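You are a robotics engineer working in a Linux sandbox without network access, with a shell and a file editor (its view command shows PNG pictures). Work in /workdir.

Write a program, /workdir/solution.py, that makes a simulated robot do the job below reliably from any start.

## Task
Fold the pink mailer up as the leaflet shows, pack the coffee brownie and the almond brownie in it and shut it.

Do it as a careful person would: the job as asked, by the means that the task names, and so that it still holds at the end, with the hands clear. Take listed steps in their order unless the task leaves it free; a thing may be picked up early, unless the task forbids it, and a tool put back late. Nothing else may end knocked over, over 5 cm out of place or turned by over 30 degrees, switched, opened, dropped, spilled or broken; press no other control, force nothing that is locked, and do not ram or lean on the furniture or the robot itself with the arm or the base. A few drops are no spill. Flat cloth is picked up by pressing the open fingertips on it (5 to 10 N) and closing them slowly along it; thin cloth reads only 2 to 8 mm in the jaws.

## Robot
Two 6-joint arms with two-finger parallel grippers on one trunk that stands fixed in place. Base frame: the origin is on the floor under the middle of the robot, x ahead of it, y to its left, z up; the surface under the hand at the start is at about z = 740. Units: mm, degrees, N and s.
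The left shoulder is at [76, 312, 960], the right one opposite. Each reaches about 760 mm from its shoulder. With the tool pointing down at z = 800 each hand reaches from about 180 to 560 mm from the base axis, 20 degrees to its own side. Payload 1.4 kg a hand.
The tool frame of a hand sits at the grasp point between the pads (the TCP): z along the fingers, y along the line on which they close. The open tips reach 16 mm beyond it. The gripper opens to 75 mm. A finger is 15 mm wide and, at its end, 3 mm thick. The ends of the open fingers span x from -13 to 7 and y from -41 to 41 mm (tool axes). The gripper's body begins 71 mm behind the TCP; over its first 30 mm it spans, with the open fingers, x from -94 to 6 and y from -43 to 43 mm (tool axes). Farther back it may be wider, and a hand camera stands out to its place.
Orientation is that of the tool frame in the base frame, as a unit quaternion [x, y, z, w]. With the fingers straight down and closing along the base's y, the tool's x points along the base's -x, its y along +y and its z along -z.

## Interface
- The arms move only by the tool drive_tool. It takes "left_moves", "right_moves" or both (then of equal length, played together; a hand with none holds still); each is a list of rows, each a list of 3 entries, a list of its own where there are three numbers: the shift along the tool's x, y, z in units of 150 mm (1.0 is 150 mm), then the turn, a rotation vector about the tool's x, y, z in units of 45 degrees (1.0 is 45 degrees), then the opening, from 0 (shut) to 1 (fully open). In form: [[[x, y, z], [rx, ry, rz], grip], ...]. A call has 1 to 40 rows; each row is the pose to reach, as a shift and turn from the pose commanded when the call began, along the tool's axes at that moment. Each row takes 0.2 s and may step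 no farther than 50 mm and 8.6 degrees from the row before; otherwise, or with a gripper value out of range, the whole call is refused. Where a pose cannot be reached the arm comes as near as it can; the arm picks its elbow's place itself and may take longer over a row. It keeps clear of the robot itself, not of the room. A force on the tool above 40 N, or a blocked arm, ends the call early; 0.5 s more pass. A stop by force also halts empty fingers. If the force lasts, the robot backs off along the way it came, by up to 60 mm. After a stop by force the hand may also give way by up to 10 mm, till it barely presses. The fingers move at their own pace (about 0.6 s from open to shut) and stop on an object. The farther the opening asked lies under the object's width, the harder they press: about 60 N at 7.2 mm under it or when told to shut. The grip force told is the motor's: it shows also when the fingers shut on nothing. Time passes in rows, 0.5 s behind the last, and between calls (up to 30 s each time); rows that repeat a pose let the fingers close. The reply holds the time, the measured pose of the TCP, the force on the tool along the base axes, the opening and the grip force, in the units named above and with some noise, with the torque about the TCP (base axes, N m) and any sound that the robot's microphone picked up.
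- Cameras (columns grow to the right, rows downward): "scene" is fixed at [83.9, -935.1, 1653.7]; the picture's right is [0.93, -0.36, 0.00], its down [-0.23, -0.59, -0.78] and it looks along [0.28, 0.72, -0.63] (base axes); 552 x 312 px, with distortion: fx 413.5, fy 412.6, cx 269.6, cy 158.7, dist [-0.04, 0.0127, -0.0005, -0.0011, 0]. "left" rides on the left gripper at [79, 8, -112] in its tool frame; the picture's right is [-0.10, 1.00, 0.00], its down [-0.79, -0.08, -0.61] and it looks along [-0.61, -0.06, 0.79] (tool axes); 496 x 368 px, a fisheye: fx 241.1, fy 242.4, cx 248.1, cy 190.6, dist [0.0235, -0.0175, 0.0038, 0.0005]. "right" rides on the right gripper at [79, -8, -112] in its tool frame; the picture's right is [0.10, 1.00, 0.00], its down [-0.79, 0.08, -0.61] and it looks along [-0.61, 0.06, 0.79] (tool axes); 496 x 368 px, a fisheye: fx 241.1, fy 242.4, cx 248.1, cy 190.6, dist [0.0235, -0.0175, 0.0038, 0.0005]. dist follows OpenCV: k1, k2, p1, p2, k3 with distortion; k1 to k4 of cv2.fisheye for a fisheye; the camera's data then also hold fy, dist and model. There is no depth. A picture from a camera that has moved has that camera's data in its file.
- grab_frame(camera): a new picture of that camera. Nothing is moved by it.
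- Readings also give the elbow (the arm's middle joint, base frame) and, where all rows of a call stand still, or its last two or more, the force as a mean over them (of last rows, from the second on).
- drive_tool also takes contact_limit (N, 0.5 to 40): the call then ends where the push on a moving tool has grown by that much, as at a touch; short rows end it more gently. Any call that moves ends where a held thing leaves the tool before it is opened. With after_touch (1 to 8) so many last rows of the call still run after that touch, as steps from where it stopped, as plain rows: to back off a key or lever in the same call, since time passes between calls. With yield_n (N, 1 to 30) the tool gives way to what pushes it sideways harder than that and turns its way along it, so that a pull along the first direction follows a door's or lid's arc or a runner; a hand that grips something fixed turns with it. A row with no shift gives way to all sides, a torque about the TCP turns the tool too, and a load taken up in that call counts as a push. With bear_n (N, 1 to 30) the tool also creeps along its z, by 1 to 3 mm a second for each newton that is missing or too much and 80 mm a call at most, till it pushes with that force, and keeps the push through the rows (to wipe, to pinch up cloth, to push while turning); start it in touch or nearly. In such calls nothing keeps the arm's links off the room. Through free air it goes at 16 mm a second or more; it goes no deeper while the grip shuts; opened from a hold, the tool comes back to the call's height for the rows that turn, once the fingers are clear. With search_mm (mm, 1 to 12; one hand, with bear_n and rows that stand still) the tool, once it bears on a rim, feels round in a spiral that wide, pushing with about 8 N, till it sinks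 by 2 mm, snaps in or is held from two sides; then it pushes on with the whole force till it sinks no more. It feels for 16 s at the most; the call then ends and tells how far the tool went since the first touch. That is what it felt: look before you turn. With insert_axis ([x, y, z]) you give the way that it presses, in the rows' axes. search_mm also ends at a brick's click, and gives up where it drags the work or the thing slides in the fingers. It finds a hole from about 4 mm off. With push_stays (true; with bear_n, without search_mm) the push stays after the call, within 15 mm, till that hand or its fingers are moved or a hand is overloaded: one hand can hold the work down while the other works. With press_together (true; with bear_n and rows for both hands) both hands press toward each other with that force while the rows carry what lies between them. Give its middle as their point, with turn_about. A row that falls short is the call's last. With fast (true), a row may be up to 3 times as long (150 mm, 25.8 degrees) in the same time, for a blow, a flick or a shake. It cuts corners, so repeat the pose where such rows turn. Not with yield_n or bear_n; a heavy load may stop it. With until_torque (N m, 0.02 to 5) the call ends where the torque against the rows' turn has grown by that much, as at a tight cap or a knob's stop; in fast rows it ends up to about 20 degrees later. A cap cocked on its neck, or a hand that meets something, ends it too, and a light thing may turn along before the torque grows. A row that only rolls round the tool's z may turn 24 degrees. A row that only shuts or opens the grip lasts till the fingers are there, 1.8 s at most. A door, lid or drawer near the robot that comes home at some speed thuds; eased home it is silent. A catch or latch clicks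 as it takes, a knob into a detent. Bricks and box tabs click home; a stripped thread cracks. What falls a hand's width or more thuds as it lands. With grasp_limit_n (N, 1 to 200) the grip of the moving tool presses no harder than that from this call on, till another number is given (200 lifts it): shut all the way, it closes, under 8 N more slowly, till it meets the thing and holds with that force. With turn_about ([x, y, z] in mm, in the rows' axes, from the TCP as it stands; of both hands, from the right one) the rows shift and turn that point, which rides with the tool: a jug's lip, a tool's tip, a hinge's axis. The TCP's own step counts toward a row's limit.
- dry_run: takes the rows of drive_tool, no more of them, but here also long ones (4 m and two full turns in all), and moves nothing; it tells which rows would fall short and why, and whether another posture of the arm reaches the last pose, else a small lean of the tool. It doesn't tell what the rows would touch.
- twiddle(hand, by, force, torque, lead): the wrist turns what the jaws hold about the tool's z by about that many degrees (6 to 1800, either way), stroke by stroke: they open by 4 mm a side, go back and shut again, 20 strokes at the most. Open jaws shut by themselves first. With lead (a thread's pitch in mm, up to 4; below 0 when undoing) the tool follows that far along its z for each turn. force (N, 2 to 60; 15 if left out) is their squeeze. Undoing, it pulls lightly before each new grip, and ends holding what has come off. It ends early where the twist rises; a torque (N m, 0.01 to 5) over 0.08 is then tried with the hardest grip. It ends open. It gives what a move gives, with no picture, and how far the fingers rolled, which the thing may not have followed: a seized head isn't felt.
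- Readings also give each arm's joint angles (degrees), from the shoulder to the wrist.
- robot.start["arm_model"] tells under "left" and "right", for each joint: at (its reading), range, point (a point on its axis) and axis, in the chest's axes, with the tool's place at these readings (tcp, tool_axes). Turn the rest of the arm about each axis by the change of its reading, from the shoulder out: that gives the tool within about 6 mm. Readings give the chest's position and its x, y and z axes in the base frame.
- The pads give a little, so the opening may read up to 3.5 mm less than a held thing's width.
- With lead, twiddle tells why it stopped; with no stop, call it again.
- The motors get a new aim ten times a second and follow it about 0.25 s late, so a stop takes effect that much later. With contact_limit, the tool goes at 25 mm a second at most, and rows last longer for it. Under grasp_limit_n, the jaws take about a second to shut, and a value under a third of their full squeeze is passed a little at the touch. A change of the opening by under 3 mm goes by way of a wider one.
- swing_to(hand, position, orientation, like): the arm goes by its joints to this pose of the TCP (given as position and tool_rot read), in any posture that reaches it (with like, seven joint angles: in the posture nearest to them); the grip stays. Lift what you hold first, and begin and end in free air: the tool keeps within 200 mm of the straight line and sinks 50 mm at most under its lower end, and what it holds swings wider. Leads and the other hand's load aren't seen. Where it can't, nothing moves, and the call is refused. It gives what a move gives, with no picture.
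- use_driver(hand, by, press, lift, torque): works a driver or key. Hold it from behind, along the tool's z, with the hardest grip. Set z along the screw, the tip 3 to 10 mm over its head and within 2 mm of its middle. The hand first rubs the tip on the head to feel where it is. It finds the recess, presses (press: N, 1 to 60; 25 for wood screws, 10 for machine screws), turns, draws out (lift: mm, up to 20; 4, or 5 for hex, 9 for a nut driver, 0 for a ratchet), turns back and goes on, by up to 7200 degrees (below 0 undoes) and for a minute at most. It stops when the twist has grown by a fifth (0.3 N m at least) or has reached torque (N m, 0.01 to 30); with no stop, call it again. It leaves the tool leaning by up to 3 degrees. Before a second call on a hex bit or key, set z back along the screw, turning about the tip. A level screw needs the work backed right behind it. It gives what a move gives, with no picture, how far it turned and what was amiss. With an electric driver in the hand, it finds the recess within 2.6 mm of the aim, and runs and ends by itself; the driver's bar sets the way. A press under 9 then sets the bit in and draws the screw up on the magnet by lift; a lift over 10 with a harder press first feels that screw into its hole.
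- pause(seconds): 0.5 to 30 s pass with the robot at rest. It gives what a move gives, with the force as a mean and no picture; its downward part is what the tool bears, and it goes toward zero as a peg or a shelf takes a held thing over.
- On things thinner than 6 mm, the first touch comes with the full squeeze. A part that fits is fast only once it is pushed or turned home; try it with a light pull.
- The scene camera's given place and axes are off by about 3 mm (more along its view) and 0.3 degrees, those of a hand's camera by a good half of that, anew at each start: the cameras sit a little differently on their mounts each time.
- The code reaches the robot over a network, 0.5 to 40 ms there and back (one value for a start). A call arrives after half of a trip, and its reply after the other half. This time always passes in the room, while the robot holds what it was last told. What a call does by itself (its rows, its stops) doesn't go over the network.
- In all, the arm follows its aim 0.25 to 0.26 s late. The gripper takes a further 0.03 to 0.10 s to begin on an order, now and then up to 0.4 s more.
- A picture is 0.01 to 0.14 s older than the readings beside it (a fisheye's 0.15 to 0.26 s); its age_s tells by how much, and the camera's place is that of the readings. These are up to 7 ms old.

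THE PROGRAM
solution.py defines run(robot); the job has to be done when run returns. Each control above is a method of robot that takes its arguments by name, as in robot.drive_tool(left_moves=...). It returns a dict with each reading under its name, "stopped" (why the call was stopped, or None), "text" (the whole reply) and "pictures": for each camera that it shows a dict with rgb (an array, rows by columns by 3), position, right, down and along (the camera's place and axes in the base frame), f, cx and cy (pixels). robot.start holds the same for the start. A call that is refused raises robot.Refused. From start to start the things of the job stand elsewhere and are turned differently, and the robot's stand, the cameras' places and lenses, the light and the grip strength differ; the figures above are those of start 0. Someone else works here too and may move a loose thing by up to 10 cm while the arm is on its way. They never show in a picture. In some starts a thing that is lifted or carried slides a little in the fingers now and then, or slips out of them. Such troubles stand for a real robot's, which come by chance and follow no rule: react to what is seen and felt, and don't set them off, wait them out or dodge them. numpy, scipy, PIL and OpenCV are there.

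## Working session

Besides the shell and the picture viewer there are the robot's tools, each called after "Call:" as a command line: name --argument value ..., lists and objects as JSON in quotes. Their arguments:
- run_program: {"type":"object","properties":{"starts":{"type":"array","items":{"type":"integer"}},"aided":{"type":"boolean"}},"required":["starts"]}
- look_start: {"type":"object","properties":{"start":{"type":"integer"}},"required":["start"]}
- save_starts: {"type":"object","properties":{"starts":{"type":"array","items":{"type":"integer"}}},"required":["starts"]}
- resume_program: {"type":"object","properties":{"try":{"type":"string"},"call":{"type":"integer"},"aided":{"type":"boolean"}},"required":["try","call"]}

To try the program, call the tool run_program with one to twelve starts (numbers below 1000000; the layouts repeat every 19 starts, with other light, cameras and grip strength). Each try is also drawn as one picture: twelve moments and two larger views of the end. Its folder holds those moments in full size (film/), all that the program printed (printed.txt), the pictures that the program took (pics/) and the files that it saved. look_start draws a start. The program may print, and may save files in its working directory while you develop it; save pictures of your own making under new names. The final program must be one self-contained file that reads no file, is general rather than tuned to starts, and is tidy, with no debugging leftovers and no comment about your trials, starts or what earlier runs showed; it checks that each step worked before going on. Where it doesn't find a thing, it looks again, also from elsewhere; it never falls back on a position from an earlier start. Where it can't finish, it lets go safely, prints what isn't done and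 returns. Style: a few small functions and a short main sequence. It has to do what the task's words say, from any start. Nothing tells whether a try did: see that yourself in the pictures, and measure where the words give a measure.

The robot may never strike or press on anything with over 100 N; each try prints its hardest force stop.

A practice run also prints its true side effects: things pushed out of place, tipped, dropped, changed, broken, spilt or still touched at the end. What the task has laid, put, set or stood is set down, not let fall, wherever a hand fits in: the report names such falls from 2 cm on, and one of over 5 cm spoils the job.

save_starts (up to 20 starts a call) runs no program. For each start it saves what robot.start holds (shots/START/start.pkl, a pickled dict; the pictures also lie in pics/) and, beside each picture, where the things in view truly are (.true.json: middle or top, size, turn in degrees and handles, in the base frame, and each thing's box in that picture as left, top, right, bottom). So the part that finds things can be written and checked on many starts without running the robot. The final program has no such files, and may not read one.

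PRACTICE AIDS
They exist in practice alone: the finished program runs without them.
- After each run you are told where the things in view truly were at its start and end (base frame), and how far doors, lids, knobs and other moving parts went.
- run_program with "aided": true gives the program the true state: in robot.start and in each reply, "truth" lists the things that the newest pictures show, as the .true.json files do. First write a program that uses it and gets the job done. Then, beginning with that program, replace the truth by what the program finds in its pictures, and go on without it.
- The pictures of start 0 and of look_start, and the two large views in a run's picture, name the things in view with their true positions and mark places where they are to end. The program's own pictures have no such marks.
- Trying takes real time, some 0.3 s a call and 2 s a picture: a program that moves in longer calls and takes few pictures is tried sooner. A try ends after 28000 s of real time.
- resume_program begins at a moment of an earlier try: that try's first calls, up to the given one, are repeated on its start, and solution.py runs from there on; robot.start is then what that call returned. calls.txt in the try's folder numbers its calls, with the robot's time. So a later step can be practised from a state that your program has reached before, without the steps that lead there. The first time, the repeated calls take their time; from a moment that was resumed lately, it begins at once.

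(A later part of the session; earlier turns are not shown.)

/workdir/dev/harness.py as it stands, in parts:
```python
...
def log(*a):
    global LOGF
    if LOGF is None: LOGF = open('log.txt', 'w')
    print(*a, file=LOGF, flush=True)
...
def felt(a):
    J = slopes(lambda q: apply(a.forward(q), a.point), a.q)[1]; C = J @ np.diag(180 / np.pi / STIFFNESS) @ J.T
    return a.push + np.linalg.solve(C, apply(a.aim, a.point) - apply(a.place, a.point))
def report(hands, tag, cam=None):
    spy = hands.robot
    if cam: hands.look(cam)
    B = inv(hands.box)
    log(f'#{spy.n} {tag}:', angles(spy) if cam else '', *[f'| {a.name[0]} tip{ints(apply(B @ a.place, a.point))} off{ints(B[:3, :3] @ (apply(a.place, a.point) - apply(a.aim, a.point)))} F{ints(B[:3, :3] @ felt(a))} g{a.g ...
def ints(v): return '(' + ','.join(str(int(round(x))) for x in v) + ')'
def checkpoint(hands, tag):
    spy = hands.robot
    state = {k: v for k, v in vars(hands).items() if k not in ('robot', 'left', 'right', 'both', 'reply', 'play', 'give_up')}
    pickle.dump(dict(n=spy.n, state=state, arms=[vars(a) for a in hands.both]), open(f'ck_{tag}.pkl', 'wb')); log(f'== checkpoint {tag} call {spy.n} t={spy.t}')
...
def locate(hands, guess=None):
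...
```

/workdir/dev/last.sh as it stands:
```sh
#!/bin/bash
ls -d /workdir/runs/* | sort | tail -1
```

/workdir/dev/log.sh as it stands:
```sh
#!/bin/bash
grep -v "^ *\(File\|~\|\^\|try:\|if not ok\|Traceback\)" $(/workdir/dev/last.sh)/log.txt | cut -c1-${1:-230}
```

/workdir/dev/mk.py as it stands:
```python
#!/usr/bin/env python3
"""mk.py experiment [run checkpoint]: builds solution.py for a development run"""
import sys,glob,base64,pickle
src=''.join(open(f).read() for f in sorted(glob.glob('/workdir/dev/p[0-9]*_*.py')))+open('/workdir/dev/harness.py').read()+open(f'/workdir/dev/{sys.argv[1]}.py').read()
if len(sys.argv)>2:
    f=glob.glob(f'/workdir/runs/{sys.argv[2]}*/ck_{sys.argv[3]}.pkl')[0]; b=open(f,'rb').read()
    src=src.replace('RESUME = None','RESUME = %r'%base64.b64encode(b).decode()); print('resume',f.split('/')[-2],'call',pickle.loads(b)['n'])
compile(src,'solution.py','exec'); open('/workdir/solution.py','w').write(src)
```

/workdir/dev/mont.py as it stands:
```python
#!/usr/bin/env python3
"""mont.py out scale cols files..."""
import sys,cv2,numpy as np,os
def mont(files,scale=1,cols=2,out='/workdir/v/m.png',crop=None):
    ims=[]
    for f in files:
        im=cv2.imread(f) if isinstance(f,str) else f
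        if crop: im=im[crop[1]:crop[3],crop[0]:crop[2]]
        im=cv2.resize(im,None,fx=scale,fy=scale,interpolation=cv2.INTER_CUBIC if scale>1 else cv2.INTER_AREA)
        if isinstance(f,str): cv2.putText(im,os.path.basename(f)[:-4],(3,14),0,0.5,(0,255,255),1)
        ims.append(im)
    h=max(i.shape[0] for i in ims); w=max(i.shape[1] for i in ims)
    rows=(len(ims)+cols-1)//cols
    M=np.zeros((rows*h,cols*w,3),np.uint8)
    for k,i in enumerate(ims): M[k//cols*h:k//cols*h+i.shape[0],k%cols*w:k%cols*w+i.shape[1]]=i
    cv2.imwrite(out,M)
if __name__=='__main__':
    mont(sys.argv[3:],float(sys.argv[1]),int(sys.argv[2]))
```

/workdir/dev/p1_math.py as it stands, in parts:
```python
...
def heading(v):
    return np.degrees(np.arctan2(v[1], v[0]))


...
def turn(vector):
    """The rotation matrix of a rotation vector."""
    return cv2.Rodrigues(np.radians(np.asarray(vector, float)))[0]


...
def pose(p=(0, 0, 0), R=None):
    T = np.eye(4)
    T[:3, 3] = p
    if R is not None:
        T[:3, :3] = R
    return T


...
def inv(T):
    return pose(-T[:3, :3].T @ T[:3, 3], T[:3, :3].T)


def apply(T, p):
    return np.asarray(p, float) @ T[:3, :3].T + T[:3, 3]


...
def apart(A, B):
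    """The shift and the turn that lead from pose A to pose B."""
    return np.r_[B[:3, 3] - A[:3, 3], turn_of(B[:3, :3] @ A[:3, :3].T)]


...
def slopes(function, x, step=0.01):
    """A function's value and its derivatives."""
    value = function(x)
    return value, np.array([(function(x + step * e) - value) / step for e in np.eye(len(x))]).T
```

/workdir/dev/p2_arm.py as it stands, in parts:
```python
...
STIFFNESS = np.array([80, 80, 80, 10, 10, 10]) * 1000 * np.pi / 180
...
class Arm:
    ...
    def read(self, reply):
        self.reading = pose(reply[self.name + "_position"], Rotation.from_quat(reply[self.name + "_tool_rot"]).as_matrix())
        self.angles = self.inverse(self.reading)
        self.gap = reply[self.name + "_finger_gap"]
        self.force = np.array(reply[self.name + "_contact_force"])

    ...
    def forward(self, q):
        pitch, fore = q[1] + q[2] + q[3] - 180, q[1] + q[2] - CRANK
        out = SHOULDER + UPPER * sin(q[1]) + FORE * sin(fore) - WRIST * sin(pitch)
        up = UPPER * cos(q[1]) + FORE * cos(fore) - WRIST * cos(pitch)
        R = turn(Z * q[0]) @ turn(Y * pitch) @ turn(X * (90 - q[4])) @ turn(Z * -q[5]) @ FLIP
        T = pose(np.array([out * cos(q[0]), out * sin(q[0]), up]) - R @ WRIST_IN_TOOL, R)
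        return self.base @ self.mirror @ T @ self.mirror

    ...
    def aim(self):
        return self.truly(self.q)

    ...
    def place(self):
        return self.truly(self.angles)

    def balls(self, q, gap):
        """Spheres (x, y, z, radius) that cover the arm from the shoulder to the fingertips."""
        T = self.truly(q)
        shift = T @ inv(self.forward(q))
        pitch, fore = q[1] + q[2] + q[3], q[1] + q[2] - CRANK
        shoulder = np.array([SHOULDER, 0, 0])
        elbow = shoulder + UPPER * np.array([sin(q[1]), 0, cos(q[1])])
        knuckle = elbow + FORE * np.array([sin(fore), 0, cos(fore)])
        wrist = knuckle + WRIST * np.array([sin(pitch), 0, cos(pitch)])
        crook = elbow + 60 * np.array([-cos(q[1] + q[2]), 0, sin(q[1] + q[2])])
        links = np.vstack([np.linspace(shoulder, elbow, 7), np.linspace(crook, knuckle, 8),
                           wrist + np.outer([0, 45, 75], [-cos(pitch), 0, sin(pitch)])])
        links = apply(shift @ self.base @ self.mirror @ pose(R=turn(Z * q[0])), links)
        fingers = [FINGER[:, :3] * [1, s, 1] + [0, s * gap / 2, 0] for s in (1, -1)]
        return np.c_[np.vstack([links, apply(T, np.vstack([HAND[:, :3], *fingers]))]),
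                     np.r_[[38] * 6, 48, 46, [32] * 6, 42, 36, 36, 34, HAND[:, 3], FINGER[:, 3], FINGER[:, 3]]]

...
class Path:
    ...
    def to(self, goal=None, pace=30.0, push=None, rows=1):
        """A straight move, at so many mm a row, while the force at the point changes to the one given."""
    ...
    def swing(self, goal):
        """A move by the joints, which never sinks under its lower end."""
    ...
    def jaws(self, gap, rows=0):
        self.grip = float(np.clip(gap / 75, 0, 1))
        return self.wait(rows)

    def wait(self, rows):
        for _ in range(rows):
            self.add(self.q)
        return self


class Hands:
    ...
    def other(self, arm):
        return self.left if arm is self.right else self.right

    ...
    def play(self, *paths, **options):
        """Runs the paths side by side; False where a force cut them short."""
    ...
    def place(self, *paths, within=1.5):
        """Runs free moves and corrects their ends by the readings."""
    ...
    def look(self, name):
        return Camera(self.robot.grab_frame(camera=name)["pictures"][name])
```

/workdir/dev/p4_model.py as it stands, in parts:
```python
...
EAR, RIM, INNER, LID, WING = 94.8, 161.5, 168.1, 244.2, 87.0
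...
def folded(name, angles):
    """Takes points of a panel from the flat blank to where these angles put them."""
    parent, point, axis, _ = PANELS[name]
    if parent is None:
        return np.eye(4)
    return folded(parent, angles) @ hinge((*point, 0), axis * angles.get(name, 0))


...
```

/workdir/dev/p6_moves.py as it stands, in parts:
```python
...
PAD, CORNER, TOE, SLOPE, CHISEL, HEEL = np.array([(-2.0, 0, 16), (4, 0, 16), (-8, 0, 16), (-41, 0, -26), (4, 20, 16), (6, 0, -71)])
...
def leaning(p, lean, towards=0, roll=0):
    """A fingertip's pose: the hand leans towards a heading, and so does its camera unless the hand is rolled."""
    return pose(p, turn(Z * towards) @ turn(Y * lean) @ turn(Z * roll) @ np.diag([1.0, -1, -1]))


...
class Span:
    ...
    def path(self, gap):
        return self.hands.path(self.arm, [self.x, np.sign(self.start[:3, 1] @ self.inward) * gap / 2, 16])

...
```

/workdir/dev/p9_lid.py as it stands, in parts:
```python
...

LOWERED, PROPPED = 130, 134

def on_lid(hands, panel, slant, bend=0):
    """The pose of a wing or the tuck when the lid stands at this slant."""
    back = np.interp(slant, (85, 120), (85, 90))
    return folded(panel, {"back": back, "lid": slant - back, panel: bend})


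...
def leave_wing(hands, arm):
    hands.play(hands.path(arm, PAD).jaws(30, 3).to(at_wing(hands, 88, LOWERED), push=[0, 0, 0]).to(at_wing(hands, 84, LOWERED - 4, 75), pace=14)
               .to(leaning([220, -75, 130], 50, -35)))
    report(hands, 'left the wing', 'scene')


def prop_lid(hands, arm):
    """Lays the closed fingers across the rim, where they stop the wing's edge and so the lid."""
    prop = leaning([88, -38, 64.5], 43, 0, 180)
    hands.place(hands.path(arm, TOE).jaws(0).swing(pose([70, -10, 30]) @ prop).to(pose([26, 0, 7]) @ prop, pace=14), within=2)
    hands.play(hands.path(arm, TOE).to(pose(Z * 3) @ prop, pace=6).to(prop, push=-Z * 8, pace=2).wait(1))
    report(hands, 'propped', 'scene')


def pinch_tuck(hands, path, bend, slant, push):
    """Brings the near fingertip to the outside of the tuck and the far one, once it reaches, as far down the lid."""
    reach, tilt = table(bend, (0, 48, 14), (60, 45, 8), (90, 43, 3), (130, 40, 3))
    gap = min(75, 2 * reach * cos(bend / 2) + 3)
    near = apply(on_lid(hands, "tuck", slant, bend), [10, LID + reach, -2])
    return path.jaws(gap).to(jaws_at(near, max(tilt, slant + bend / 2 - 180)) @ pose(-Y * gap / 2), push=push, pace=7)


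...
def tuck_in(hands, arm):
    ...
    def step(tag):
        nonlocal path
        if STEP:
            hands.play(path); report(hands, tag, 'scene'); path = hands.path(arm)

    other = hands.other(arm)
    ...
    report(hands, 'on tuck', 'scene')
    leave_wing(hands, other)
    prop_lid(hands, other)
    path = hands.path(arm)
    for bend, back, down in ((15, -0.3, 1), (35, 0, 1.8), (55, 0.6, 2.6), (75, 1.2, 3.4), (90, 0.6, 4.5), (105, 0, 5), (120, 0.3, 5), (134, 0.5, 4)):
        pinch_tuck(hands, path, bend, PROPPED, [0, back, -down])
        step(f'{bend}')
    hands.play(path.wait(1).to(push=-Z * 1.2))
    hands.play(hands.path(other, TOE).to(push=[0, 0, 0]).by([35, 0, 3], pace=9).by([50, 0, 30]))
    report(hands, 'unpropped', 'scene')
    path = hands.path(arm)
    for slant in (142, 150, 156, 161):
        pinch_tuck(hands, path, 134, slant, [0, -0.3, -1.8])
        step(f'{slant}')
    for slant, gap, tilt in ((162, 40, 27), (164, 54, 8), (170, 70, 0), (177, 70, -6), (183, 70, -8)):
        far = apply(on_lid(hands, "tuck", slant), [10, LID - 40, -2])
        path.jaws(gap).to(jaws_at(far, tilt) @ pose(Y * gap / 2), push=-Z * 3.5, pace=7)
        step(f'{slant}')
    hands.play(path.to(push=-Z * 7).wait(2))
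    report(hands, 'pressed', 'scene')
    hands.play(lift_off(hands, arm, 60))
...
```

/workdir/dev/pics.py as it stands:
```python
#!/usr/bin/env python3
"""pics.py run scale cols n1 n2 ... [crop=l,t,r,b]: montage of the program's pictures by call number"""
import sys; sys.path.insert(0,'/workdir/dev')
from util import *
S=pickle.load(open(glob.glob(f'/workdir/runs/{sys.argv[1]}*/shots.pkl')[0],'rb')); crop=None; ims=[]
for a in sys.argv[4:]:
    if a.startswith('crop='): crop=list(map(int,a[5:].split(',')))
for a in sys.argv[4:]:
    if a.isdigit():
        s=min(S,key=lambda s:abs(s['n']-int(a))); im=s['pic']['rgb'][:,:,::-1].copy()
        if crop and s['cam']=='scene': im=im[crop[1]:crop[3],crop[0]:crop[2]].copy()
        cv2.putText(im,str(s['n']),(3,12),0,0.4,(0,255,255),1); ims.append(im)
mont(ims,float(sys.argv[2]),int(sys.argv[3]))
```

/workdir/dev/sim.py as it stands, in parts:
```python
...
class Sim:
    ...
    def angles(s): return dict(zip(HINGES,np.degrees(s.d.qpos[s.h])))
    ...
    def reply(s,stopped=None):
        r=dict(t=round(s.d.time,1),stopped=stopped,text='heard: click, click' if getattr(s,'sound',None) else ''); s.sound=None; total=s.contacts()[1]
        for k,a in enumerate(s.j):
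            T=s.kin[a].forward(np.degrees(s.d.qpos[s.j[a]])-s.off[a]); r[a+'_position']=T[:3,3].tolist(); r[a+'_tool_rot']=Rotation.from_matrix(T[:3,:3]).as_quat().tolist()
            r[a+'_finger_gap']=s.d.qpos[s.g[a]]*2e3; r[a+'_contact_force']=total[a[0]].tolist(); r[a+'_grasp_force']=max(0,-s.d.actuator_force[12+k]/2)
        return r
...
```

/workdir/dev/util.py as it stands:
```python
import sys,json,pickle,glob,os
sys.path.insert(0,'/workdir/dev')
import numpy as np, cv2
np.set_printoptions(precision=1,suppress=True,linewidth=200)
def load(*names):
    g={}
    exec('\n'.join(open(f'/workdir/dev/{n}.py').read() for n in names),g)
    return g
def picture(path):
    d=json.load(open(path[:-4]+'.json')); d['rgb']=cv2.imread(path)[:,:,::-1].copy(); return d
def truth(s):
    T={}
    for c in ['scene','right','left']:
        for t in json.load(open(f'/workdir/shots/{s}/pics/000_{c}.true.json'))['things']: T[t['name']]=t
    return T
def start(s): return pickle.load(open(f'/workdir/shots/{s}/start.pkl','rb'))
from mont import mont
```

Call:
resume_program --try "042_start17" --call 317 --aided true

```text
start 17: the program ran to its end; ended at 666 s after 61 calls; force stops 0; side effects: none; picture: runs/043_start17/film.png
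truly, at the start (base frame, mm): pink mailer middle [384.0, -31.0, 741.0], turned -90.0 degrees; coffee brownie middle [540.0, 257.0, 750.0], turned 69.0 degrees; pink mailer inside top [388.0, -31.0, 743.0], turned -90.0 degrees; almond brownie middle [364.0, -406.0, 750.0], turned -140.0 degrees; pink mailer right front ear middle [293.0, -154.0, 741.0], turned to -0.0 degrees (shut 90.0, open 0.0); pink mailer right outer wall middle [385.0, -161.0, 741.0], turned to 0.0 degrees (shut 90.0, open 0.0); pink mailer right wall top middle [385.0, -196.0, 741.0], turned to 0.0 degrees (shut 90.0, open 0.0); pink mailer right inner wall middle [385.0, -231.0, 741.0], turned to 0.0 degrees (shut 90.0, open 0.0); pink mailer front wall middle [291.0, -32.0, 741.0], turned to 0.0 degrees (shut 90.0, open 0.0); pink mailer right back ear middle [476.0, -153.0, 741.0], turned to 0.0 degrees (shut 90.0, open 0.0); pink mailer back wall middle [477.0, -31.0, 741.0], turned to -0.0 degrees (shut 90.0, open 0.0); pink mailer left front ear middle [291.0, 90.0, 741.0], turned to -0.0 degrees (shut 90.0, open 0.0); pink mailer left outer wall middle [383.0, 99.0, 741.0], turned to 0.0 degrees (shut 90.0, open 0.0); pink mailer right lid wing middle [570.0, -141.0, 741.0], turned to 0.0 degrees (shut 90.0, open 0.0); pink mailer left inner wall middle [382.0, 168.0, 741.0], turned to 0.0 degrees (shut 90.0, open 0.0); pink mailer lid middle [568.0, -30.0, 741.0], turned to -0.0 degrees (shut 90.0, open 0.0)
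truly, at the end (base frame, mm): pink mailer middle [434.0, -2.0, 741.0], turned -92.0 degrees; coffee brownie middle [406.0, 5.0, 753.0], turned 87.0 degrees; pink mailer right wall top middle [430.0, -97.0, 805.0], turned to 84.1 degrees (shut 90.0, open 0.0); pink mailer left wall top middle [438.0, 93.0, 805.0], turned to 89.1 degrees (shut 90.0, open 0.0); pink mailer right front ear middle [393.0, -96.0, 774.0], turned to 89.5 degrees (shut 90.0, open 0.0); pink mailer right outer wall middle [430.0, -100.0, 773.0], turned to 89.6 degrees (shut 90.0, open 0.0); pink mailer left outer wall middle [438.0, 97.0, 773.0], turned to 89.6 degrees (shut 90.0, open 0.0); pink mailer right lid wing middle [430.0, -89.0, 782.0], turned to 88.5 degrees (shut 90.0, open 0.0); pink mailer right inner wall middle [431.0, -93.0, 774.0], turned to 95.7 degrees (shut 90.0, open 0.0); pink mailer left lid wing middle [436.0, 86.0, 782.0], turned to 88.2 degrees (shut 90.0, open 0.0); pink mailer tuck flap middle [346.0, 1.0, 806.0], turned to 0.1 degrees (shut 90.0, open 0.0); pink mailer lid middle [434.0, -2.0, 805.0], turned to 88.2 degrees (shut 90.0, open 0.0); pink mailer front wall middle [370.0, 0.0, 773.0], turned to 84.5 degrees (shut 90.0, open 0.0); pink mailer back wall middle [495.0, -4.0, 773.0], turned to 91.2 degrees (shut 90.0, open 0.0)
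truly, parts that move: pink mailer right front ear turns from 90 (shut) to 0 (open) degrees: -0 at the start, -0 to 89.5 on the way, 89.5 at the end; pink mailer right outer wall turns from 90 (shut) to 0 (open) degrees: 0 at the start, 0 to 89.6 on the way, 89.6 at the end; pink mailer right wall top turns from 90 (shut) to 0 (open) degrees: 0 at the start, 0 to 85.4 on the way, 84.1 at the end; pink mailer right inner wall turns from 90 (shut) to 0 (open) degrees: 0 at the start, 0 to 95.7 on the way, 95.7 at the end; pink mailer front wall turns from 90 (shut) to 0 (open) degrees: 0 at the start, 0 to 84.6 on the way, 84.5 at the end; pink mailer right back ear turns from 90 (shut) to 0 (open) degrees: 0 at the start, 0 to 0 on the way, 0 at the end; pink mailer back wall turns from 90 (shut) to 0 (open) degrees: -0 at the start, -0 to 91.2 on the way, 91.2 at the end; pink mailer left front ear turns from 90 (shut) to 0 (open) degrees: -0 at the start, -0 to 90.9 on the way, 89.5 at the end
```

```bash
cd /workdir; dev/log.sh 200
```

```text
#319 left the wing: B=91 F=84 Lfe=90 Liw=90 Llw=88 Low=90 Lwt=89 Lid=38 Rfe=90 Riw=95 RLw=87 Rwt=85 box=447,0,-88,1 | l tip(-94,-1,89) off(-8,-9,-9) F(2,7,-3) g2/33N | r tip(222,-74,129) off(3,2,-1) F
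#325 on tuck: Tk=2 box=445,2,-89,0 | l tip(-94,-1,89) off(-9,-9,-10) F(2,8,-3) g2/32N
#327 left the wing:  | l tip(-222,-74,129) off(-3,1,-1) F(1,0,0) g30/0N
#334 propped: box=444,1,-89,0 | l tip(-93,-47,60) off(-6,-8,-5) F(3,2,-9) g0/14N
#336 15: Lid=44 Tk=6 | l tip(-93,-47,60) off(-6,-8,-5) F(3,2,-9) g0/14N
#338 35: Tk=11 | l tip(-93,-47,60) off(-6,-8,-5) F(3,2,-9) g0/14N
#340 55: Tk=9 | l tip(-93,-47,60) off(-6,-9,-5) F(3,2,-9) g0/14N
#342 75: Tk=2 | l tip(-93,-47,60) off(-6,-9,-5) F(3,2,-9) g0/14N
#344 90:  | l tip(-93,-47,60) off(-6,-8,-5) F(3,2,-9) g0/14N | r tip(0,9,156) off(-10,31,33) F(0,-2,-14) g69/0N
#346 105: box=445,1,-89,0 | l tip(-93,-47,60) off(-6,-8,-5) F(2,2,-9) g0/14N | r tip(2,4,155) off(-11,21,38) F(0,0,-16) g55/0N
#348 120:  | l tip(-93,-47,60) off(-6,-8,-5) F(2,2,-9) g0/14N | r tip(0,6,149) off(-10,20,33) F(0,1,-14) g44/0N
#350 134:  | l tip(-93,-47,60) off(-6,-8,-5) F(2,2,-9) g0/14N | r tip(0,12,139) off(-9,21,23) F(0,-1,-9) g34/0N
#353 unpropped: box=443,1,-90,0 | l tip(-175,-33,98) off(-4,5,0) F(1,-1,0) g0/14N | r tip(0,10,138) off(-10,19,23) F(0,-1,-6) g34/0N
#355 142: Lid=65 box=441,0,-90,0 | l tip(-175,-39,98) off(-5,0,0) F(2,1,-1) g0/14N | r tip(3,-11,112) off(-7,4,7) F(1,0,-3) g34/0N
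#357 150: Lid=75 RLw=89 | l tip(-175,-39,98) off(-5,0,0) F(2,1,-1) g0/14N | r tip(4,-18,100) off(-6,3,6) F(1,0,-3) g34/0N
#359 156: Lid=81 Row=90 | l tip(-175,-39,98) off(-5,0,0) F(2,1,-1) g0/14N | r tip(4,-22,91) off(-6,2,6) F(1,0,-3) g34/0N
#361 161: Lid=88 | l tip(-175,-39,98) off(-5,0,0) F(2,1,-1) g0/14N | r tip(6,-25,81) off(-4,0,3) F(0,1,-3) g34/0N
#363 162: Tk=0 | l tip(-175,-39,99) off(-5,0,0) F(2,1,-1) g0/14N | r tip(5,-31,79) off(-3,2,-2) F(1,-1,-2) g40/0N
#365 164: Lid=86 box=437,-1,-91,0 | l tip(-175,-38,99) off(-5,0,0) F(2,0,-1) g0/13N | r tip(10,-42,76) off(0,-1,-7) F(0,-1,-1) g54/0N
#367 170: box=434,-2,-92,0 | l tip(-175,-38,99) off(-5,0,1) F(2,0,-1) g0/14N | r tip(10,-47,74) off(0,5,-5) F(0,-1,-1) g70/0N
#369 177:  | l tip(-175,-38,99) off(-5,0,1) F(2,0,-1) g0/14N | r tip(11,-49,72) off(1,4,-1) F(0,-1,-3) g70/0N
#371 183: Lid=88 | l tip(-175,-38,99) off(-5,0,1) F(2,0,-1) g0/14N | r tip(11,-49,71) off(1,4,5) F(0,0,-5) g70/0N
#373 pressed:  | l tip(-175,-38,99) off(-5,1,1) F(2,0,-1) g0/14N | r tip(11,-49,70) off(1,4,5) F(0,0,-9) g70/0N
#375 lid free:  | l tip(-175,-38,99) off(-5,1,1) F(2,0,-1) g0/13N | r tip(5,-46,131) off(-5,6,6) F(1,-1,-2) g70/0N
  located 434.1 -2.1 -92.2 
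== checkpoint shut call 378 t=665.7
wall 137 sim 665.7
```

```bash
cd /workdir; python3 - <<'E'
import sys; sys.path.insert(0,'/workdir/dev')
from util import *
G=load('p1_math','p2_arm','p3_cam','p4_model'); globals().update({k:G[k] for k in 'apply inv pose folded turn Z LID'.split()})
S=pickle.load(open('runs/043_start17/shots.pkl','rb'))
for s in S:
    if 325<=s['n']<=346:
        T=s['truth']; m=T['pink mailer']; B=pose([*m['centre'][:2],741.5],turn(Z*m['yaw'])); H,g=s['tools']['right']
        A={'back':T.get('back wall',{}).get('now',91),'lid':T['lid']['now'],'tuck':T['tuck flap']['now']}
        P=inv(B@folded('tuck',A)); tips=[apply(H,[0,k*g/2,16]) for k in(1,-1)]
        print(s['n'],A,'box',[apply(inv(B),t) for t in tips],'in tuck',apply(P,tips[0])-[0,LID,0],'pivot',apply(inv(B),T['tuck flap']['pivot']),apply(folded('tuck',A),[0,LID,0]))
E
python3 dev/pics.py 043 2.4 3 325 334 336 338 340 344 crop=130,30,360,210
```

```text
325 {'back': 90.7, 'lid': 38.0, 'tuck': 2.0} box [array([ 15.9, -39.5, 193.3]), array([ 19.6,  33. , 212.1])] in tuck [15.9 44.5 -4.8] pivot [  0.8 -14.  156.5] [  0.  -14.1 156.4]
327 {'back': 90.7, 'lid': 38.0, 'tuck': 2.0} box [array([ 15.6, -39.6, 193.3]), array([ 19.4,  32.8, 212.3])] in tuck [15.6 44.6 -4.7] pivot [  0.8 -14.  156.5] [  0.  -14.1 156.4]
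334 {'back': 90.8, 'lid': 37.7, 'tuck': 2.2} box [array([ 14.3, -38.5, 193.8]), array([ 18. ,  33.9, 213. ])] in tuck [14.3 44.2 -5.5] pivot [ -0.2 -13.  156.5] [  0.  -13.9 156.7]
336 {'back': 90.9, 'lid': 43.9, 'tuck': 6.5} box [array([ 13.4, -54.7, 179.1]), array([ 16.7,  18.2, 196.3])] in tuck [13.4 43.6 -5. ] pivot [ -0.4 -23.  147.5] [  0.  -23.8 147.9]
338 {'back': 90.9, 'lid': 43.9, 'tuck': 11.4} box [array([  6.5, -49.7, 169.7]), array([ 10.3,  22.5, 188.2])] in tuck [ 6.5 33.6 -3.7] pivot [ -0.4 -23.  147.5] [  0.  -23.8 147.9]
340 {'back': 90.9, 'lid': 43.9, 'tuck': 8.9} box [array([  3.1, -37.2, 160.8]), array([  7.8,  34.7, 180. ])] in tuck [ 3.1 18.5 -2.5] pivot [ -0.4 -23.  147.5] [  0.  -23.8 147.9]
342 {'back': 90.8, 'lid': 44.0, 'tuck': 2.2} box [array([  3.2, -25.4, 152. ]), array([  7.6,  47.1, 169.1])] in tuck [ 3.2  4.  -1.8] pivot [ -0.4 -23.  147.5] [  0.  -23.7 147.9]
344 {'back': 90.8, 'lid': 44.0, 'tuck': 1.6} box [array([  3.3, -23.7, 149.4]), array([  6.8,  43.8, 161.7])] in tuck [ 3.3  1.  -1.1] pivot [ -0.4 -23.  147.5] [  0.  -23.7 147.9]
346 {'back': 90.8, 'lid': 44.2, 'tuck': 1.5} box [array([  5.3, -22.2, 149.2]), array([  8.4,  31.8, 160.7])] in tuck [ 5.3 -0.2 -2.4] pivot [  0.6 -24.  147.5] [  0.  -24.  147.6]
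```

View /workdir/v/m.png

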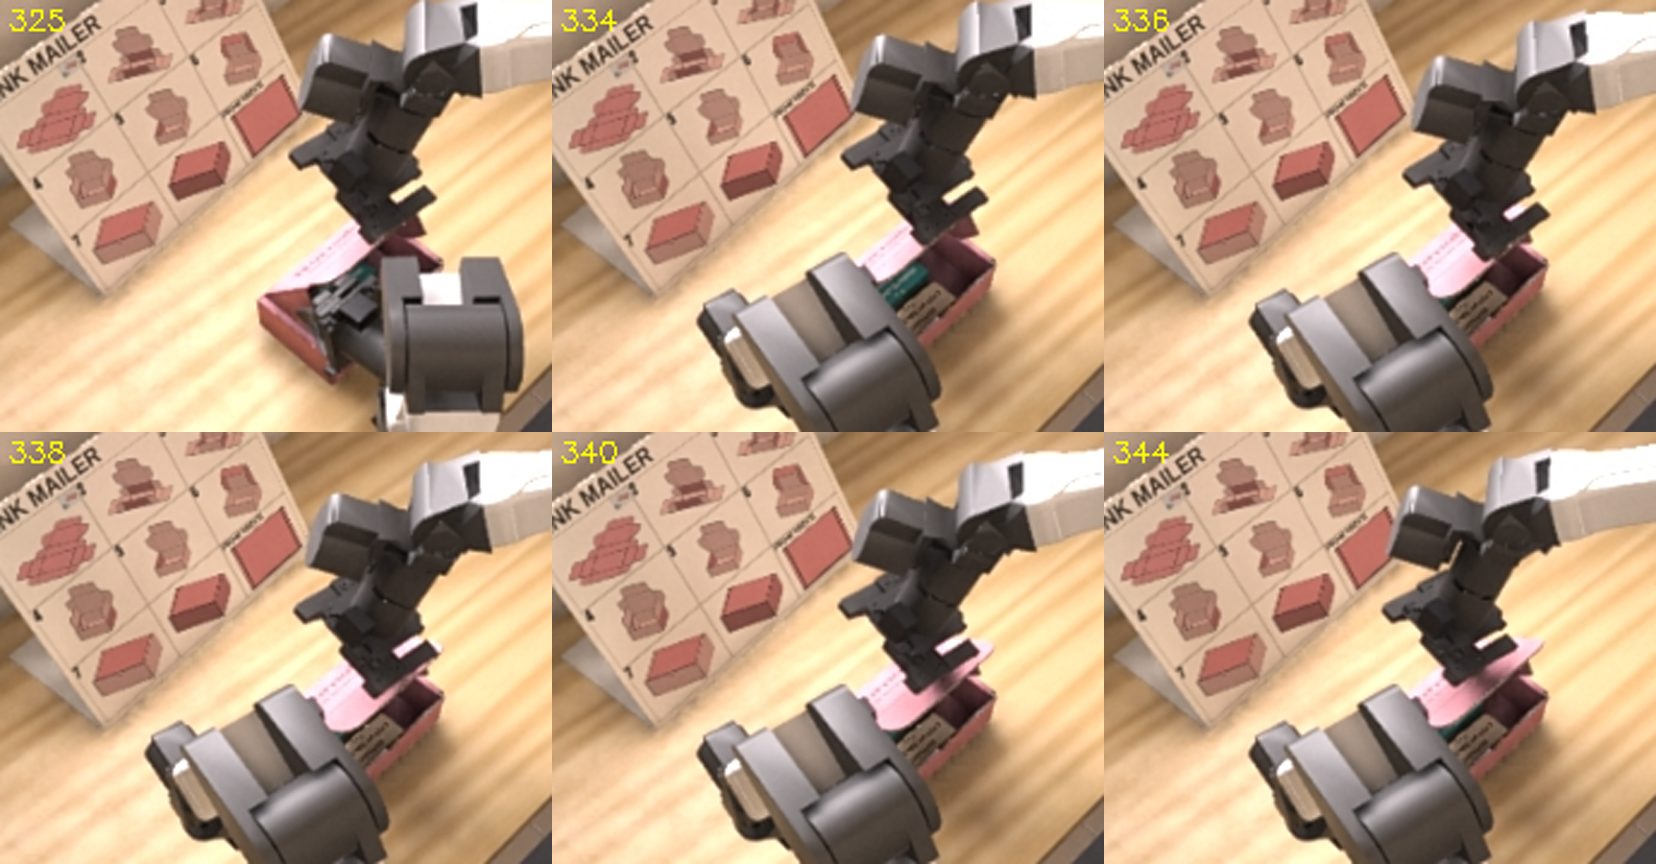

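```bash
cd /workdir
cat > dev/e25.py <<'E'
STEP = True
def experiment(hands):
    L, R = hands.both; arm = R
    leave_wing(hands, arm)
    start = pinch_tuck(hands, hands.path(arm), -16, LOWERED - 2, None).T
    hands.place(hands.path(arm).jaws(75).swing(pose([130, -10, 10]) @ start).to(pose([40, 0, 15]) @ start).to(start, pace=12), within=2.5)
    hands.play(pinch_tuck(hands, hands.path(arm), 2, LOWERED, -Z * 0.4).wait(1))
    leave_wing(hands, L); prop_lid(hands, L); locate(hands); checkpoint(hands, 'propped')
    force = np.array([0, 1.0, 1.0]) * [0, 0.3, 1.5]
    for bend in (6, 12, 18, 25, 32, 40, 50, 60, 70, 80, 90, 100, 110, 120, 132):
        panel = on_lid(hands, 'tuck', 135, bend)
        path = pinch_tuck(hands, hands.path(arm), bend, 135, panel[:3, :3] @ force)
        hands.play(path.wait(1)); hands.look('scene')
        tip = apply(inv(hands.box) @ arm.place, [0, arm.gap / 2, 16]); P = apply(inv(on_lid(hands, 'tuck', 135)), tip) - [0, LID, 0]
        F = panel[:3, :3].T @ hands.box[:3, :3].T @ felt(arm)
        log(f'#{hands.robot.n} aim {bend} r {np.hypot(*P[1:]):.0f} at {heading(P[1:]) + 2.5:.0f} told {force[1:]} felt {F[1:]} gap {arm.gap:.0f}/{hands.reply["right_grasp_force"]:.1f}', angles(hands.robot))
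        force[1:] += 0.6 * (F[1:] - force[1:])
        if np.hypot(*P[1:]) < 15 or abs(force).max() > 25: break
    checkpoint(hands, 'folded')
E
python3 dev/mk.py e25 042 wings
```

```text
resume 042_start17 call 317
```

Call:
resume_program --try "042_start17" --call 317 --aided true

```text
start 17: the program ran to its end; ended at 646 s after 45 calls; force stops 0; side effects: post box lid is still touched; post box flap is still touched; post box left roll is still touched; picture: runs/044_start17/film.png
truly, at the start (base frame, mm): pink mailer middle [384.0, -31.0, 741.0], turned -90.0 degrees; coffee brownie middle [540.0, 257.0, 750.0], turned 69.0 degrees; pink mailer inside top [388.0, -31.0, 743.0], turned -90.0 degrees; almond brownie middle [364.0, -406.0, 750.0], turned -140.0 degrees; pink mailer right front ear middle [293.0, -154.0, 741.0], turned to -0.0 degrees (shut 90.0, open 0.0); pink mailer right outer wall middle [385.0, -161.0, 741.0], turned to 0.0 degrees (shut 90.0, open 0.0); pink mailer right wall top middle [385.0, -196.0, 741.0], turned to 0.0 degrees (shut 90.0, open 0.0); pink mailer right inner wall middle [385.0, -231.0, 741.0], turned to 0.0 degrees (shut 90.0, open 0.0); pink mailer front wall middle [291.0, -32.0, 741.0], turned to 0.0 degrees (shut 90.0, open 0.0); pink mailer right back ear middle [476.0, -153.0, 741.0], turned to 0.0 degrees (shut 90.0, open 0.0); pink mailer back wall middle [477.0, -31.0, 741.0], turned to -0.0 degrees (shut 90.0, open 0.0); pink mailer left front ear middle [291.0, 90.0, 741.0], turned to -0.0 degrees (shut 90.0, open 0.0); pink mailer left outer wall middle [383.0, 99.0, 741.0], turned to 0.0 degrees (shut 90.0, open 0.0); pink mailer right lid wing middle [570.0, -141.0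, 741.0], turned to 0.0 degrees (shut 90.0, open 0.0); pink mailer left inner wall middle [382.0, 168.0, 741.0], turned to 0.0 degrees (shut 90.0, open 0.0); pink mailer lid middle [568.0, -30.0, 741.0], turned to -0.0 degrees (shut 90.0, open 0.0)
truly, at the end (base frame, mm): pink mailer middle [444.0, 0.0, 741.0], turned -90.0 degrees; coffee brownie middle [415.0, 6.0, 753.0], turned 89.0 degrees; pink mailer inside top [448.0, 0.0, 743.0], turned -90.0 degrees; almond brownie middle [466.0, -1.0, 753.0], turned -90.0 degrees; pink mailer tuck flap middle [425.0, 0.0, 867.0], turned to 135.9 degrees (shut 90.0, open 0.0); pink mailer lid middle [465.0, 0.0, 850.0], turned to 39.4 degrees (shut 90.0, open 0.0); pink mailer left wall top middle [443.0, 94.0, 805.0], turned to 89.3 degrees (shut 90.0, open 0.0); pink mailer left lid wing middle [446.0, 88.0, 835.0], turned to 88.5 degrees (shut 90.0, open 0.0); pink mailer left front ear middle [406.0, 94.0, 774.0], turned to 90.8 degrees (shut 90.0, open 0.0); pink mailer left inner wall middle [443.0, 91.0, 773.0], turned to 90.3 degrees (shut 90.0, open 0.0); pink mailer left outer wall middle [443.0, 98.0, 773.0], turned to 90.4 degrees (shut 90.0, open 0.0); pink mailer right lid wing middle [447.0, -88.0, 835.0], turned to 87.3 degrees (shut 90.0, open 0.0); pink mailer right wall top middle [445.0, -95.0, 805.0], turned to 84.6 degrees (shut 90.0, open 0.0); pink mailer front wall middle [379.0, -1.0, 773.0], turned to 84.5 degrees (shut 90.0, open 0.0); pink mailer back wall middle [505.0, 0.0, 773.0], turned to 91.2 degrees (shut 90.0, open 0.0); pink mailer right inner wall middle [445.0, -91.0, 774.0], turned to 94.8 degrees (shut 90.0, open 0.0)
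truly, parts that move: pink mailer right front ear turns from 90 (shut) to 0 (open) degrees: -0 at the start, -0 to 89.5 on the way, 89.5 at the end; pink mailer right outer wall turns from 90 (shut) to 0 (open) degrees: 0 at the start, 0 to 89.6 on the way, 89.6 at the end; pink mailer right wall top turns from 90 (shut) to 0 (open) degrees: 0 at the start, 0 to 84.6 on the way, 84.6 at the end; pink mailer right inner wall turns from 90 (shut) to 0 (open) degrees: 0 at the start, 0 to 94.8 on the way, 94.8 at the end; pink mailer front wall turns from 90 (shut) to 0 (open) degrees: 0 at the start, 0 to 84.5 on the way, 84.5 at the end; pink mailer right back ear turns from 90 (shut) to 0 (open) degrees: 0 at the start, 0 to 0 on the way, 0 at the end; pink mailer back wall turns from 90 (shut) to 0 (open) degrees: -0 at the start, -0 to 91.2 on the way, 91.2 at the end; pink mailer left front ear turns from 90 (shut) to 0 (open) degrees: -0 at the start, -0 to 90.9 on the way, 90.8 at the end
```

```bash
cd /workdir; dev/log.sh 200
```

```text
#319 left the wing: F=84 Lfe=90 Llw=88 Low=90 Lwt=89 Lid=38 Rfe=90 Riw=95 RLw=87 Row=90 Rwt=85 box=447,0,-88,1 | l tip(-94,-1,89) off(-8,-9,-9) F(2,7,-3) g2/33N | r tip(222,-74,129) off(3,2,-1) F(-1,0
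#324 left the wing: Tk=3 box=445,1,-89,0 | l tip(-223,-68,132) off(-4,6,2) F(1,-1,0) g30/0N
#331 propped: box=444,1,-89,0 | l tip(-94,-46,60) off(-7,-8,-5) F(3,2,-9) g0/14N
  located 444.1 0.7 -89.3 
== checkpoint propped call 332 t=626.4
#334 aim 6 r 46 at 4 told [0.3 1.5] felt [0.7 1.7] gap 75/0.1 Lid=43 Tk=8
#336 aim 12 r 46 at 5 told [0.5 1.6] felt [0.4 2.8] gap 75/0.0 
#338 aim 18 r 45 at 12 told [0.4 2.3] felt [0.3 3.4] gap 75/0.0 Tk=15
#340 aim 25 r 45 at 21 told [0.3 3. ] felt [0.4 3.8] gap 75/0.1 Tk=23
#342 aim 32 r 45 at 30 told [0.4 3.4] felt [0.6 3.9] gap 75/0.0 Tk=33
#344 aim 40 r 45 at 43 told [0.5 3.7] felt [1. 3.] gap 75/0.1 Tk=45 box=444,0,-89,0
#346 aim 50 r 44 at 49 told [0.8 3.3] felt [0.9 3.6] gap 75/0.1 Tk=52
#348 aim 60 r 43 at 57 told [0.9 3.5] felt [1.1 4.3] gap 75/0.0 Tk=60
#350 aim 70 r 42 at 68 told [1. 4.] felt [1.4 4.6] gap 75/0.1 Tk=72
#352 aim 80 r 44 at 80 told [1.3 4.3] felt [1.3 4.3] gap 70/0.1 Tk=83
#354 aim 90 r 44 at 93 told [1.3 4.3] felt [0.9 3.7] gap 62/1.0 Tk=95
#356 aim 100 r 42 at 103 told [1.1 4. ] felt [1.2 3.5] gap 61/0.6 Tk=104
#358 aim 110 r 39 at 114 told [1.2 3.7] felt [1.5 3.4] gap 49/1.1 Tk=114
#360 aim 120 r 38 at 124 told [1.4 3.5] felt [2.  3.3] gap 44/1.0 Tk=123
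#362 aim 132 r 38 at 140 told [1.8 3.4] felt [2.1 2.5] gap 36/0.9 Lid=39 Tk=136 box=444,0,-90,0
== checkpoint folded call 362 t=645.9
wall 109 sim 645.9
```

```bash
cd /workdir
python3 - <<'E'
s=open('/workdir/dev/p2_arm.py').read()
s=s.replace('''    def balls(self, q, gap):''','''    def felt(self):
        """The force with which the tool pushes, by how far it has stayed behind its aim."""
        J = slopes(lambda q: apply(self.forward(q), self.point), self.q)[1]
        give = J @ np.diag(180 / np.pi / STIFFNESS) @ J.T
        return self.push + np.linalg.solve(give, apply(self.aim, self.point) - apply(self.place, self.point))

    def balls(self, q, gap):''')
open('/workdir/dev/p2_arm.py','w').write(s)
s=open('/workdir/dev/p9_lid.py').read()
a=s.index('    path = hands.path(arm)\n    for bend, back, down'); b=s.index('    hands.play(hands.path(other, TOE).to(push')
s=s[:a]+'''    more = np.zeros(3)
    for bend in (10, 22, 36, 52, 68, 84, 100, 115, 130):
        axes = on_lid(hands, "tuck", PROPPED, bend)[:3, :3]
        force = np.array([0, 0.3 + bend / 110, min(3.9, 0.8 + bend / 7)]) + more
        path = pinch_tuck(hands, hands.path(arm), bend, PROPPED, axes @ force)
        hands.play(path.wait(1))
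        more += 0.5 * (arm.felt() @ path.frame[:3, :3] @ axes - force) * [0, 1, 1]
        report(hands, f'{bend} {more}', 'scene')
    hands.play(hands.path(arm).to(push=[0, 0.5, -1.5], rows=3))
'''+s[b:]
s=s.replace('PROPPED = 130, 134','PROPPED = 130, 133').replace('leaning([88, -38, 64.5], 43, 0, 180)','leaning([86, -40, 62], 43, 0, 180)').replace('pose([26, 0, 7]) @ prop','pose([28, 0, 10]) @ prop').replace('to(pose(Z * 3) @ prop, pace=6)','to(pose(Z * 6) @ prop, pace=6)')
s=s.replace('pinch_tuck(hands, path, 134, slant','pinch_tuck(hands, path, 130, slant')
open('/workdir/dev/p9_lid.py','w').write(s)
s=open('/workdir/dev/harness.py').read()
s=s.replace("if a.place[2, 3] < 915 and (a.push[2] > -17 or np.linalg.norm(apart(a.place, a.aim)[:2]) > 5 or not hands.other(a).push.any())])","if a.place[2, 3] < 960 and moved(a)])").replace("def ints(v)","""def moved(a):
    old = getattr(a, 'reported', None); now = np.r_[a.place[:3, 3], a.gap, a.push]
    if old is None or abs(now - old).max() > 1.5: a.reported = now; return True
def ints(v)""")
open('/workdir/dev/harness.py','w').write(s)
E
python3 dev/mk.py e24 042 wings
```

```text
resume 042_start17 call 317
```

Call:
resume_program --try "042_start17" --call 317 --aided true

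```text
start 17: the program ran to its end; ended at 667 s after 62 calls; force stops 0; side effects: none; picture: runs/045_start17/film.png
truly, at the start (base frame, mm): pink mailer middle [384.0, -31.0, 741.0], turned -90.0 degrees; coffee brownie middle [540.0, 257.0, 750.0], turned 69.0 degrees; pink mailer inside top [388.0, -31.0, 743.0], turned -90.0 degrees; almond brownie middle [364.0, -406.0, 750.0], turned -140.0 degrees; pink mailer right front ear middle [293.0, -154.0, 741.0], turned to -0.0 degrees (shut 90.0, open 0.0); pink mailer right outer wall middle [385.0, -161.0, 741.0], turned to 0.0 degrees (shut 90.0, open 0.0); pink mailer right wall top middle [385.0, -196.0, 741.0], turned to 0.0 degrees (shut 90.0, open 0.0); pink mailer right inner wall middle [385.0, -231.0, 741.0], turned to 0.0 degrees (shut 90.0, open 0.0); pink mailer front wall middle [291.0, -32.0, 741.0], turned to 0.0 degrees (shut 90.0, open 0.0); pink mailer right back ear middle [476.0, -153.0, 741.0], turned to 0.0 degrees (shut 90.0, open 0.0); pink mailer back wall middle [477.0, -31.0, 741.0], turned to -0.0 degrees (shut 90.0, open 0.0); pink mailer left front ear middle [291.0, 90.0, 741.0], turned to -0.0 degrees (shut 90.0, open 0.0); pink mailer left outer wall middle [383.0, 99.0, 741.0], turned to 0.0 degrees (shut 90.0, open 0.0); pink mailer right lid wing middle [570.0, -141.0, 741.0], turned to 0.0 degrees (shut 90.0, open 0.0); pink mailer left inner wall middle [382.0, 168.0, 741.0], turned to 0.0 degrees (shut 90.0, open 0.0); pink mailer lid middle [568.0, -30.0, 741.0], turned to -0.0 degrees (shut 90.0, open 0.0)
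truly, at the end (base frame, mm): pink mailer middle [447.0, 2.0, 741.0], turned -89.0 degrees; pink mailer left wall top middle [446.0, 97.0, 805.0], turned to 89.1 degrees (shut 90.0, open 0.0); pink mailer right wall top middle [448.0, -93.0, 805.0], turned to 84.5 degrees (shut 90.0, open 0.0); pink mailer left front ear middle [408.0, 97.0, 774.0], turned to 89.5 degrees (shut 90.0, open 0.0); pink mailer left outer wall middle [445.0, 101.0, 773.0], turned to 89.6 degrees (shut 90.0, open 0.0); pink mailer right outer wall middle [448.0, -96.0, 773.0], turned to 89.6 degrees (shut 90.0, open 0.0); pink mailer left inner wall middle [446.0, 94.0, 774.0], turned to 90.6 degrees (shut 90.0, open 0.0); pink mailer left lid wing middle [446.0, 90.0, 779.0], turned to 88.7 degrees (shut 90.0, open 0.0); pink mailer right inner wall middle [448.0, -89.0, 774.0], turned to 95.1 degrees (shut 90.0, open 0.0); pink mailer right lid wing middle [448.0, -85.0, 779.0], turned to 88.8 degrees (shut 90.0, open 0.0); pink mailer lid middle [447.0, 2.0, 802.0], turned to 91.0 degrees (shut 90.0, open 0.0); pink mailer front wall middle [382.0, 1.0, 773.0], turned to 84.4 degrees (shut 90.0, open 0.0); pink mailer tuck flap middle [388.0, 1.0, 772.0], turned to 88.5 degrees (shut 90.0, open 0.0)
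truly, parts that move: pink mailer right front ear turns from 90 (shut) to 0 (open) degrees: -0 at the start, -0 to 89.5 on the way, 89.5 at the end; pink mailer right outer wall turns from 90 (shut) to 0 (open) degrees: 0 at the start, 0 to 89.6 on the way, 89.6 at the end; pink mailer right wall top turns from 90 (shut) to 0 (open) degrees: 0 at the start, 0 to 84.6 on the way, 84.5 at the end; pink mailer right inner wall turns from 90 (shut) to 0 (open) degrees: 0 at the start, 0 to 95.1 on the way, 95.1 at the end; pink mailer front wall turns from 90 (shut) to 0 (open) degrees: 0 at the start, 0 to 84.5 on the way, 84.4 at the end; pink mailer right back ear turns from 90 (shut) to 0 (open) degrees: 0 at the start, 0 to 0 on the way, 0 at the end; pink mailer back wall turns from 90 (shut) to 0 (open) degrees: -0 at the start, -0 to -0 on the way, -0 at the end; pink mailer left front ear turns from 90 (shut) to 0 (open) degrees: -0 at the start, -0 to 90.9 on the way, 89.5 at the end
```

```bash
cd /workdir; dev/log.sh 200
```

```text
#319 left the wing: F=84 Lfe=90 Llw=88 Low=90 Lwt=89 Lid=38 Rfe=90 Riw=95 RLw=87 Row=90 Rwt=85 box=447,0,-88,1 | l tip(-94,-1,89) off(-8,-9,-9) F(2,7,-3) g2/33N | r tip(222,-74,129) off(3,2,-1) F(-1,0
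#323 on tuck: Tk=2 box=445,1,-89,0 | r tip(15,-4,203) off(5,6,3) F(-1,-1,-1) g75/0N
#325 left the wing:  | l tip(-223,-69,132) off(-4,6,2) F(1,0,0) g30/0N
#332 propped:  | l tip(-91,-44,60) off(-6,-4,-3) F(3,1,-9) g0/14N
#334 10 [ 0.  -0.1  0.5]: Lid=40 Tk=10 box=444,1,-89,0 | r tip(14,-16,192) off(3,4,3) F(-1,-2,-2) g75/0N
#336 22 [0.  0.  0.6]: Tk=26 | r tip(14,-23,181) off(4,2,1) F(-1,-3,-4) g75/0N
#338 36 [0.  0.3 0.4]: Tk=43 | r tip(13,-27,167) off(4,2,-2) F(-1,-2,-4) g75/0N
#340 52 [0.  0.5 0.4]: Tk=58 | r tip(12,-28,154) off(4,2,0) F(-1,-1,-4) g75/0N
#342 68 [0.  0.7 0.6]: Tk=72 | r tip(13,-23,142) off(3,2,2) F(-1,0,-5) g75/0N
#344 84 [0.  0.6 0.3]: Tk=90 | r tip(13,-22,126) off(3,1,-2) F(0,1,-4) g68/0N
  #345 STOPPED stopped in row 3 (right hand): the held thing left the tool; the commanded pose is now the measured one
#347 100 [0.  0.9 0.7]: Tk=100 | r tip(13,-19,122) off(3,-1,3) F(0,2,-5) g57/1N
#349 115 [0.  1.2 0.5]: Tk=119 box=445,0,-89,0 | r tip(16,-9,118) off(4,3,1) F(-1,3,-4) g47/1N
#351 130 [ 0.   1.2 -0. ]: Tk=134 | r tip(15,-3,118) off(5,7,2) F(-1,3,-3) g36/1N
#354 unpropped:  | l tip(-171,-30,101) off(-2,10,5) F(1,-1,-1) g0/14N | r tip(14,-6,119) off(4,4,2) F(-1,0,-2) g36/2N
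#356 142: Lid=46 | l tip(-171,-36,101) off(-2,4,5) F(2,0,-2) g0/14N | r tip(14,-13,110) off(4,3,5) F(-1,0,-3) g36/3N
#358 150: Lid=54 | r tip(14,-19,100) off(4,3,6) F(-1,1,-4) g36/3N
#360 156: Lid=59 | r tip(14,-23,92) off(4,2,7) F(-1,2,-5) g36/3N
#362 161: Lid=65 Tk=132 | r tip(14,-26,84) off(4,1,6) F(-2,3,-5) g37/2N
#364 162: Tk=121 box=446,2,-89,0 | r tip(11,-29,87) off(4,4,6) F(-1,1,-6) g40/3N
#366 164: Lid=67 Tk=99 box=447,2,-89,0 | r tip(10,-34,88) off(0,7,5) F(0,-1,-5) g54/1N
#368 170:  | r tip(10,-39,87) off(0,13,9) F(-1,-1,-6) g70/1N
#370 177: Lid=80 RLw=89 Tk=96 | r tip(11,-42,78) off(1,10,5) F(-1,-1,-5) g70/1N
#372 183: Lid=88 Tk=91 | r tip(11,-43,70) off(1,10,4) F(-1,-1,-5) g70/0N
#374 pressed: Lid=91 Tk=88 | r tip(11,-43,66) off(1,10,1) F(0,-1,-7) g70/0N
#376 lid free:  | r tip(6,-45,133) off(-4,8,7) F(0,-1,-2) g70/0N
  located 446.6 1.9 -89.3 
== checkpoint shut call 379 t=667.0
wall 172 sim 667.0
```

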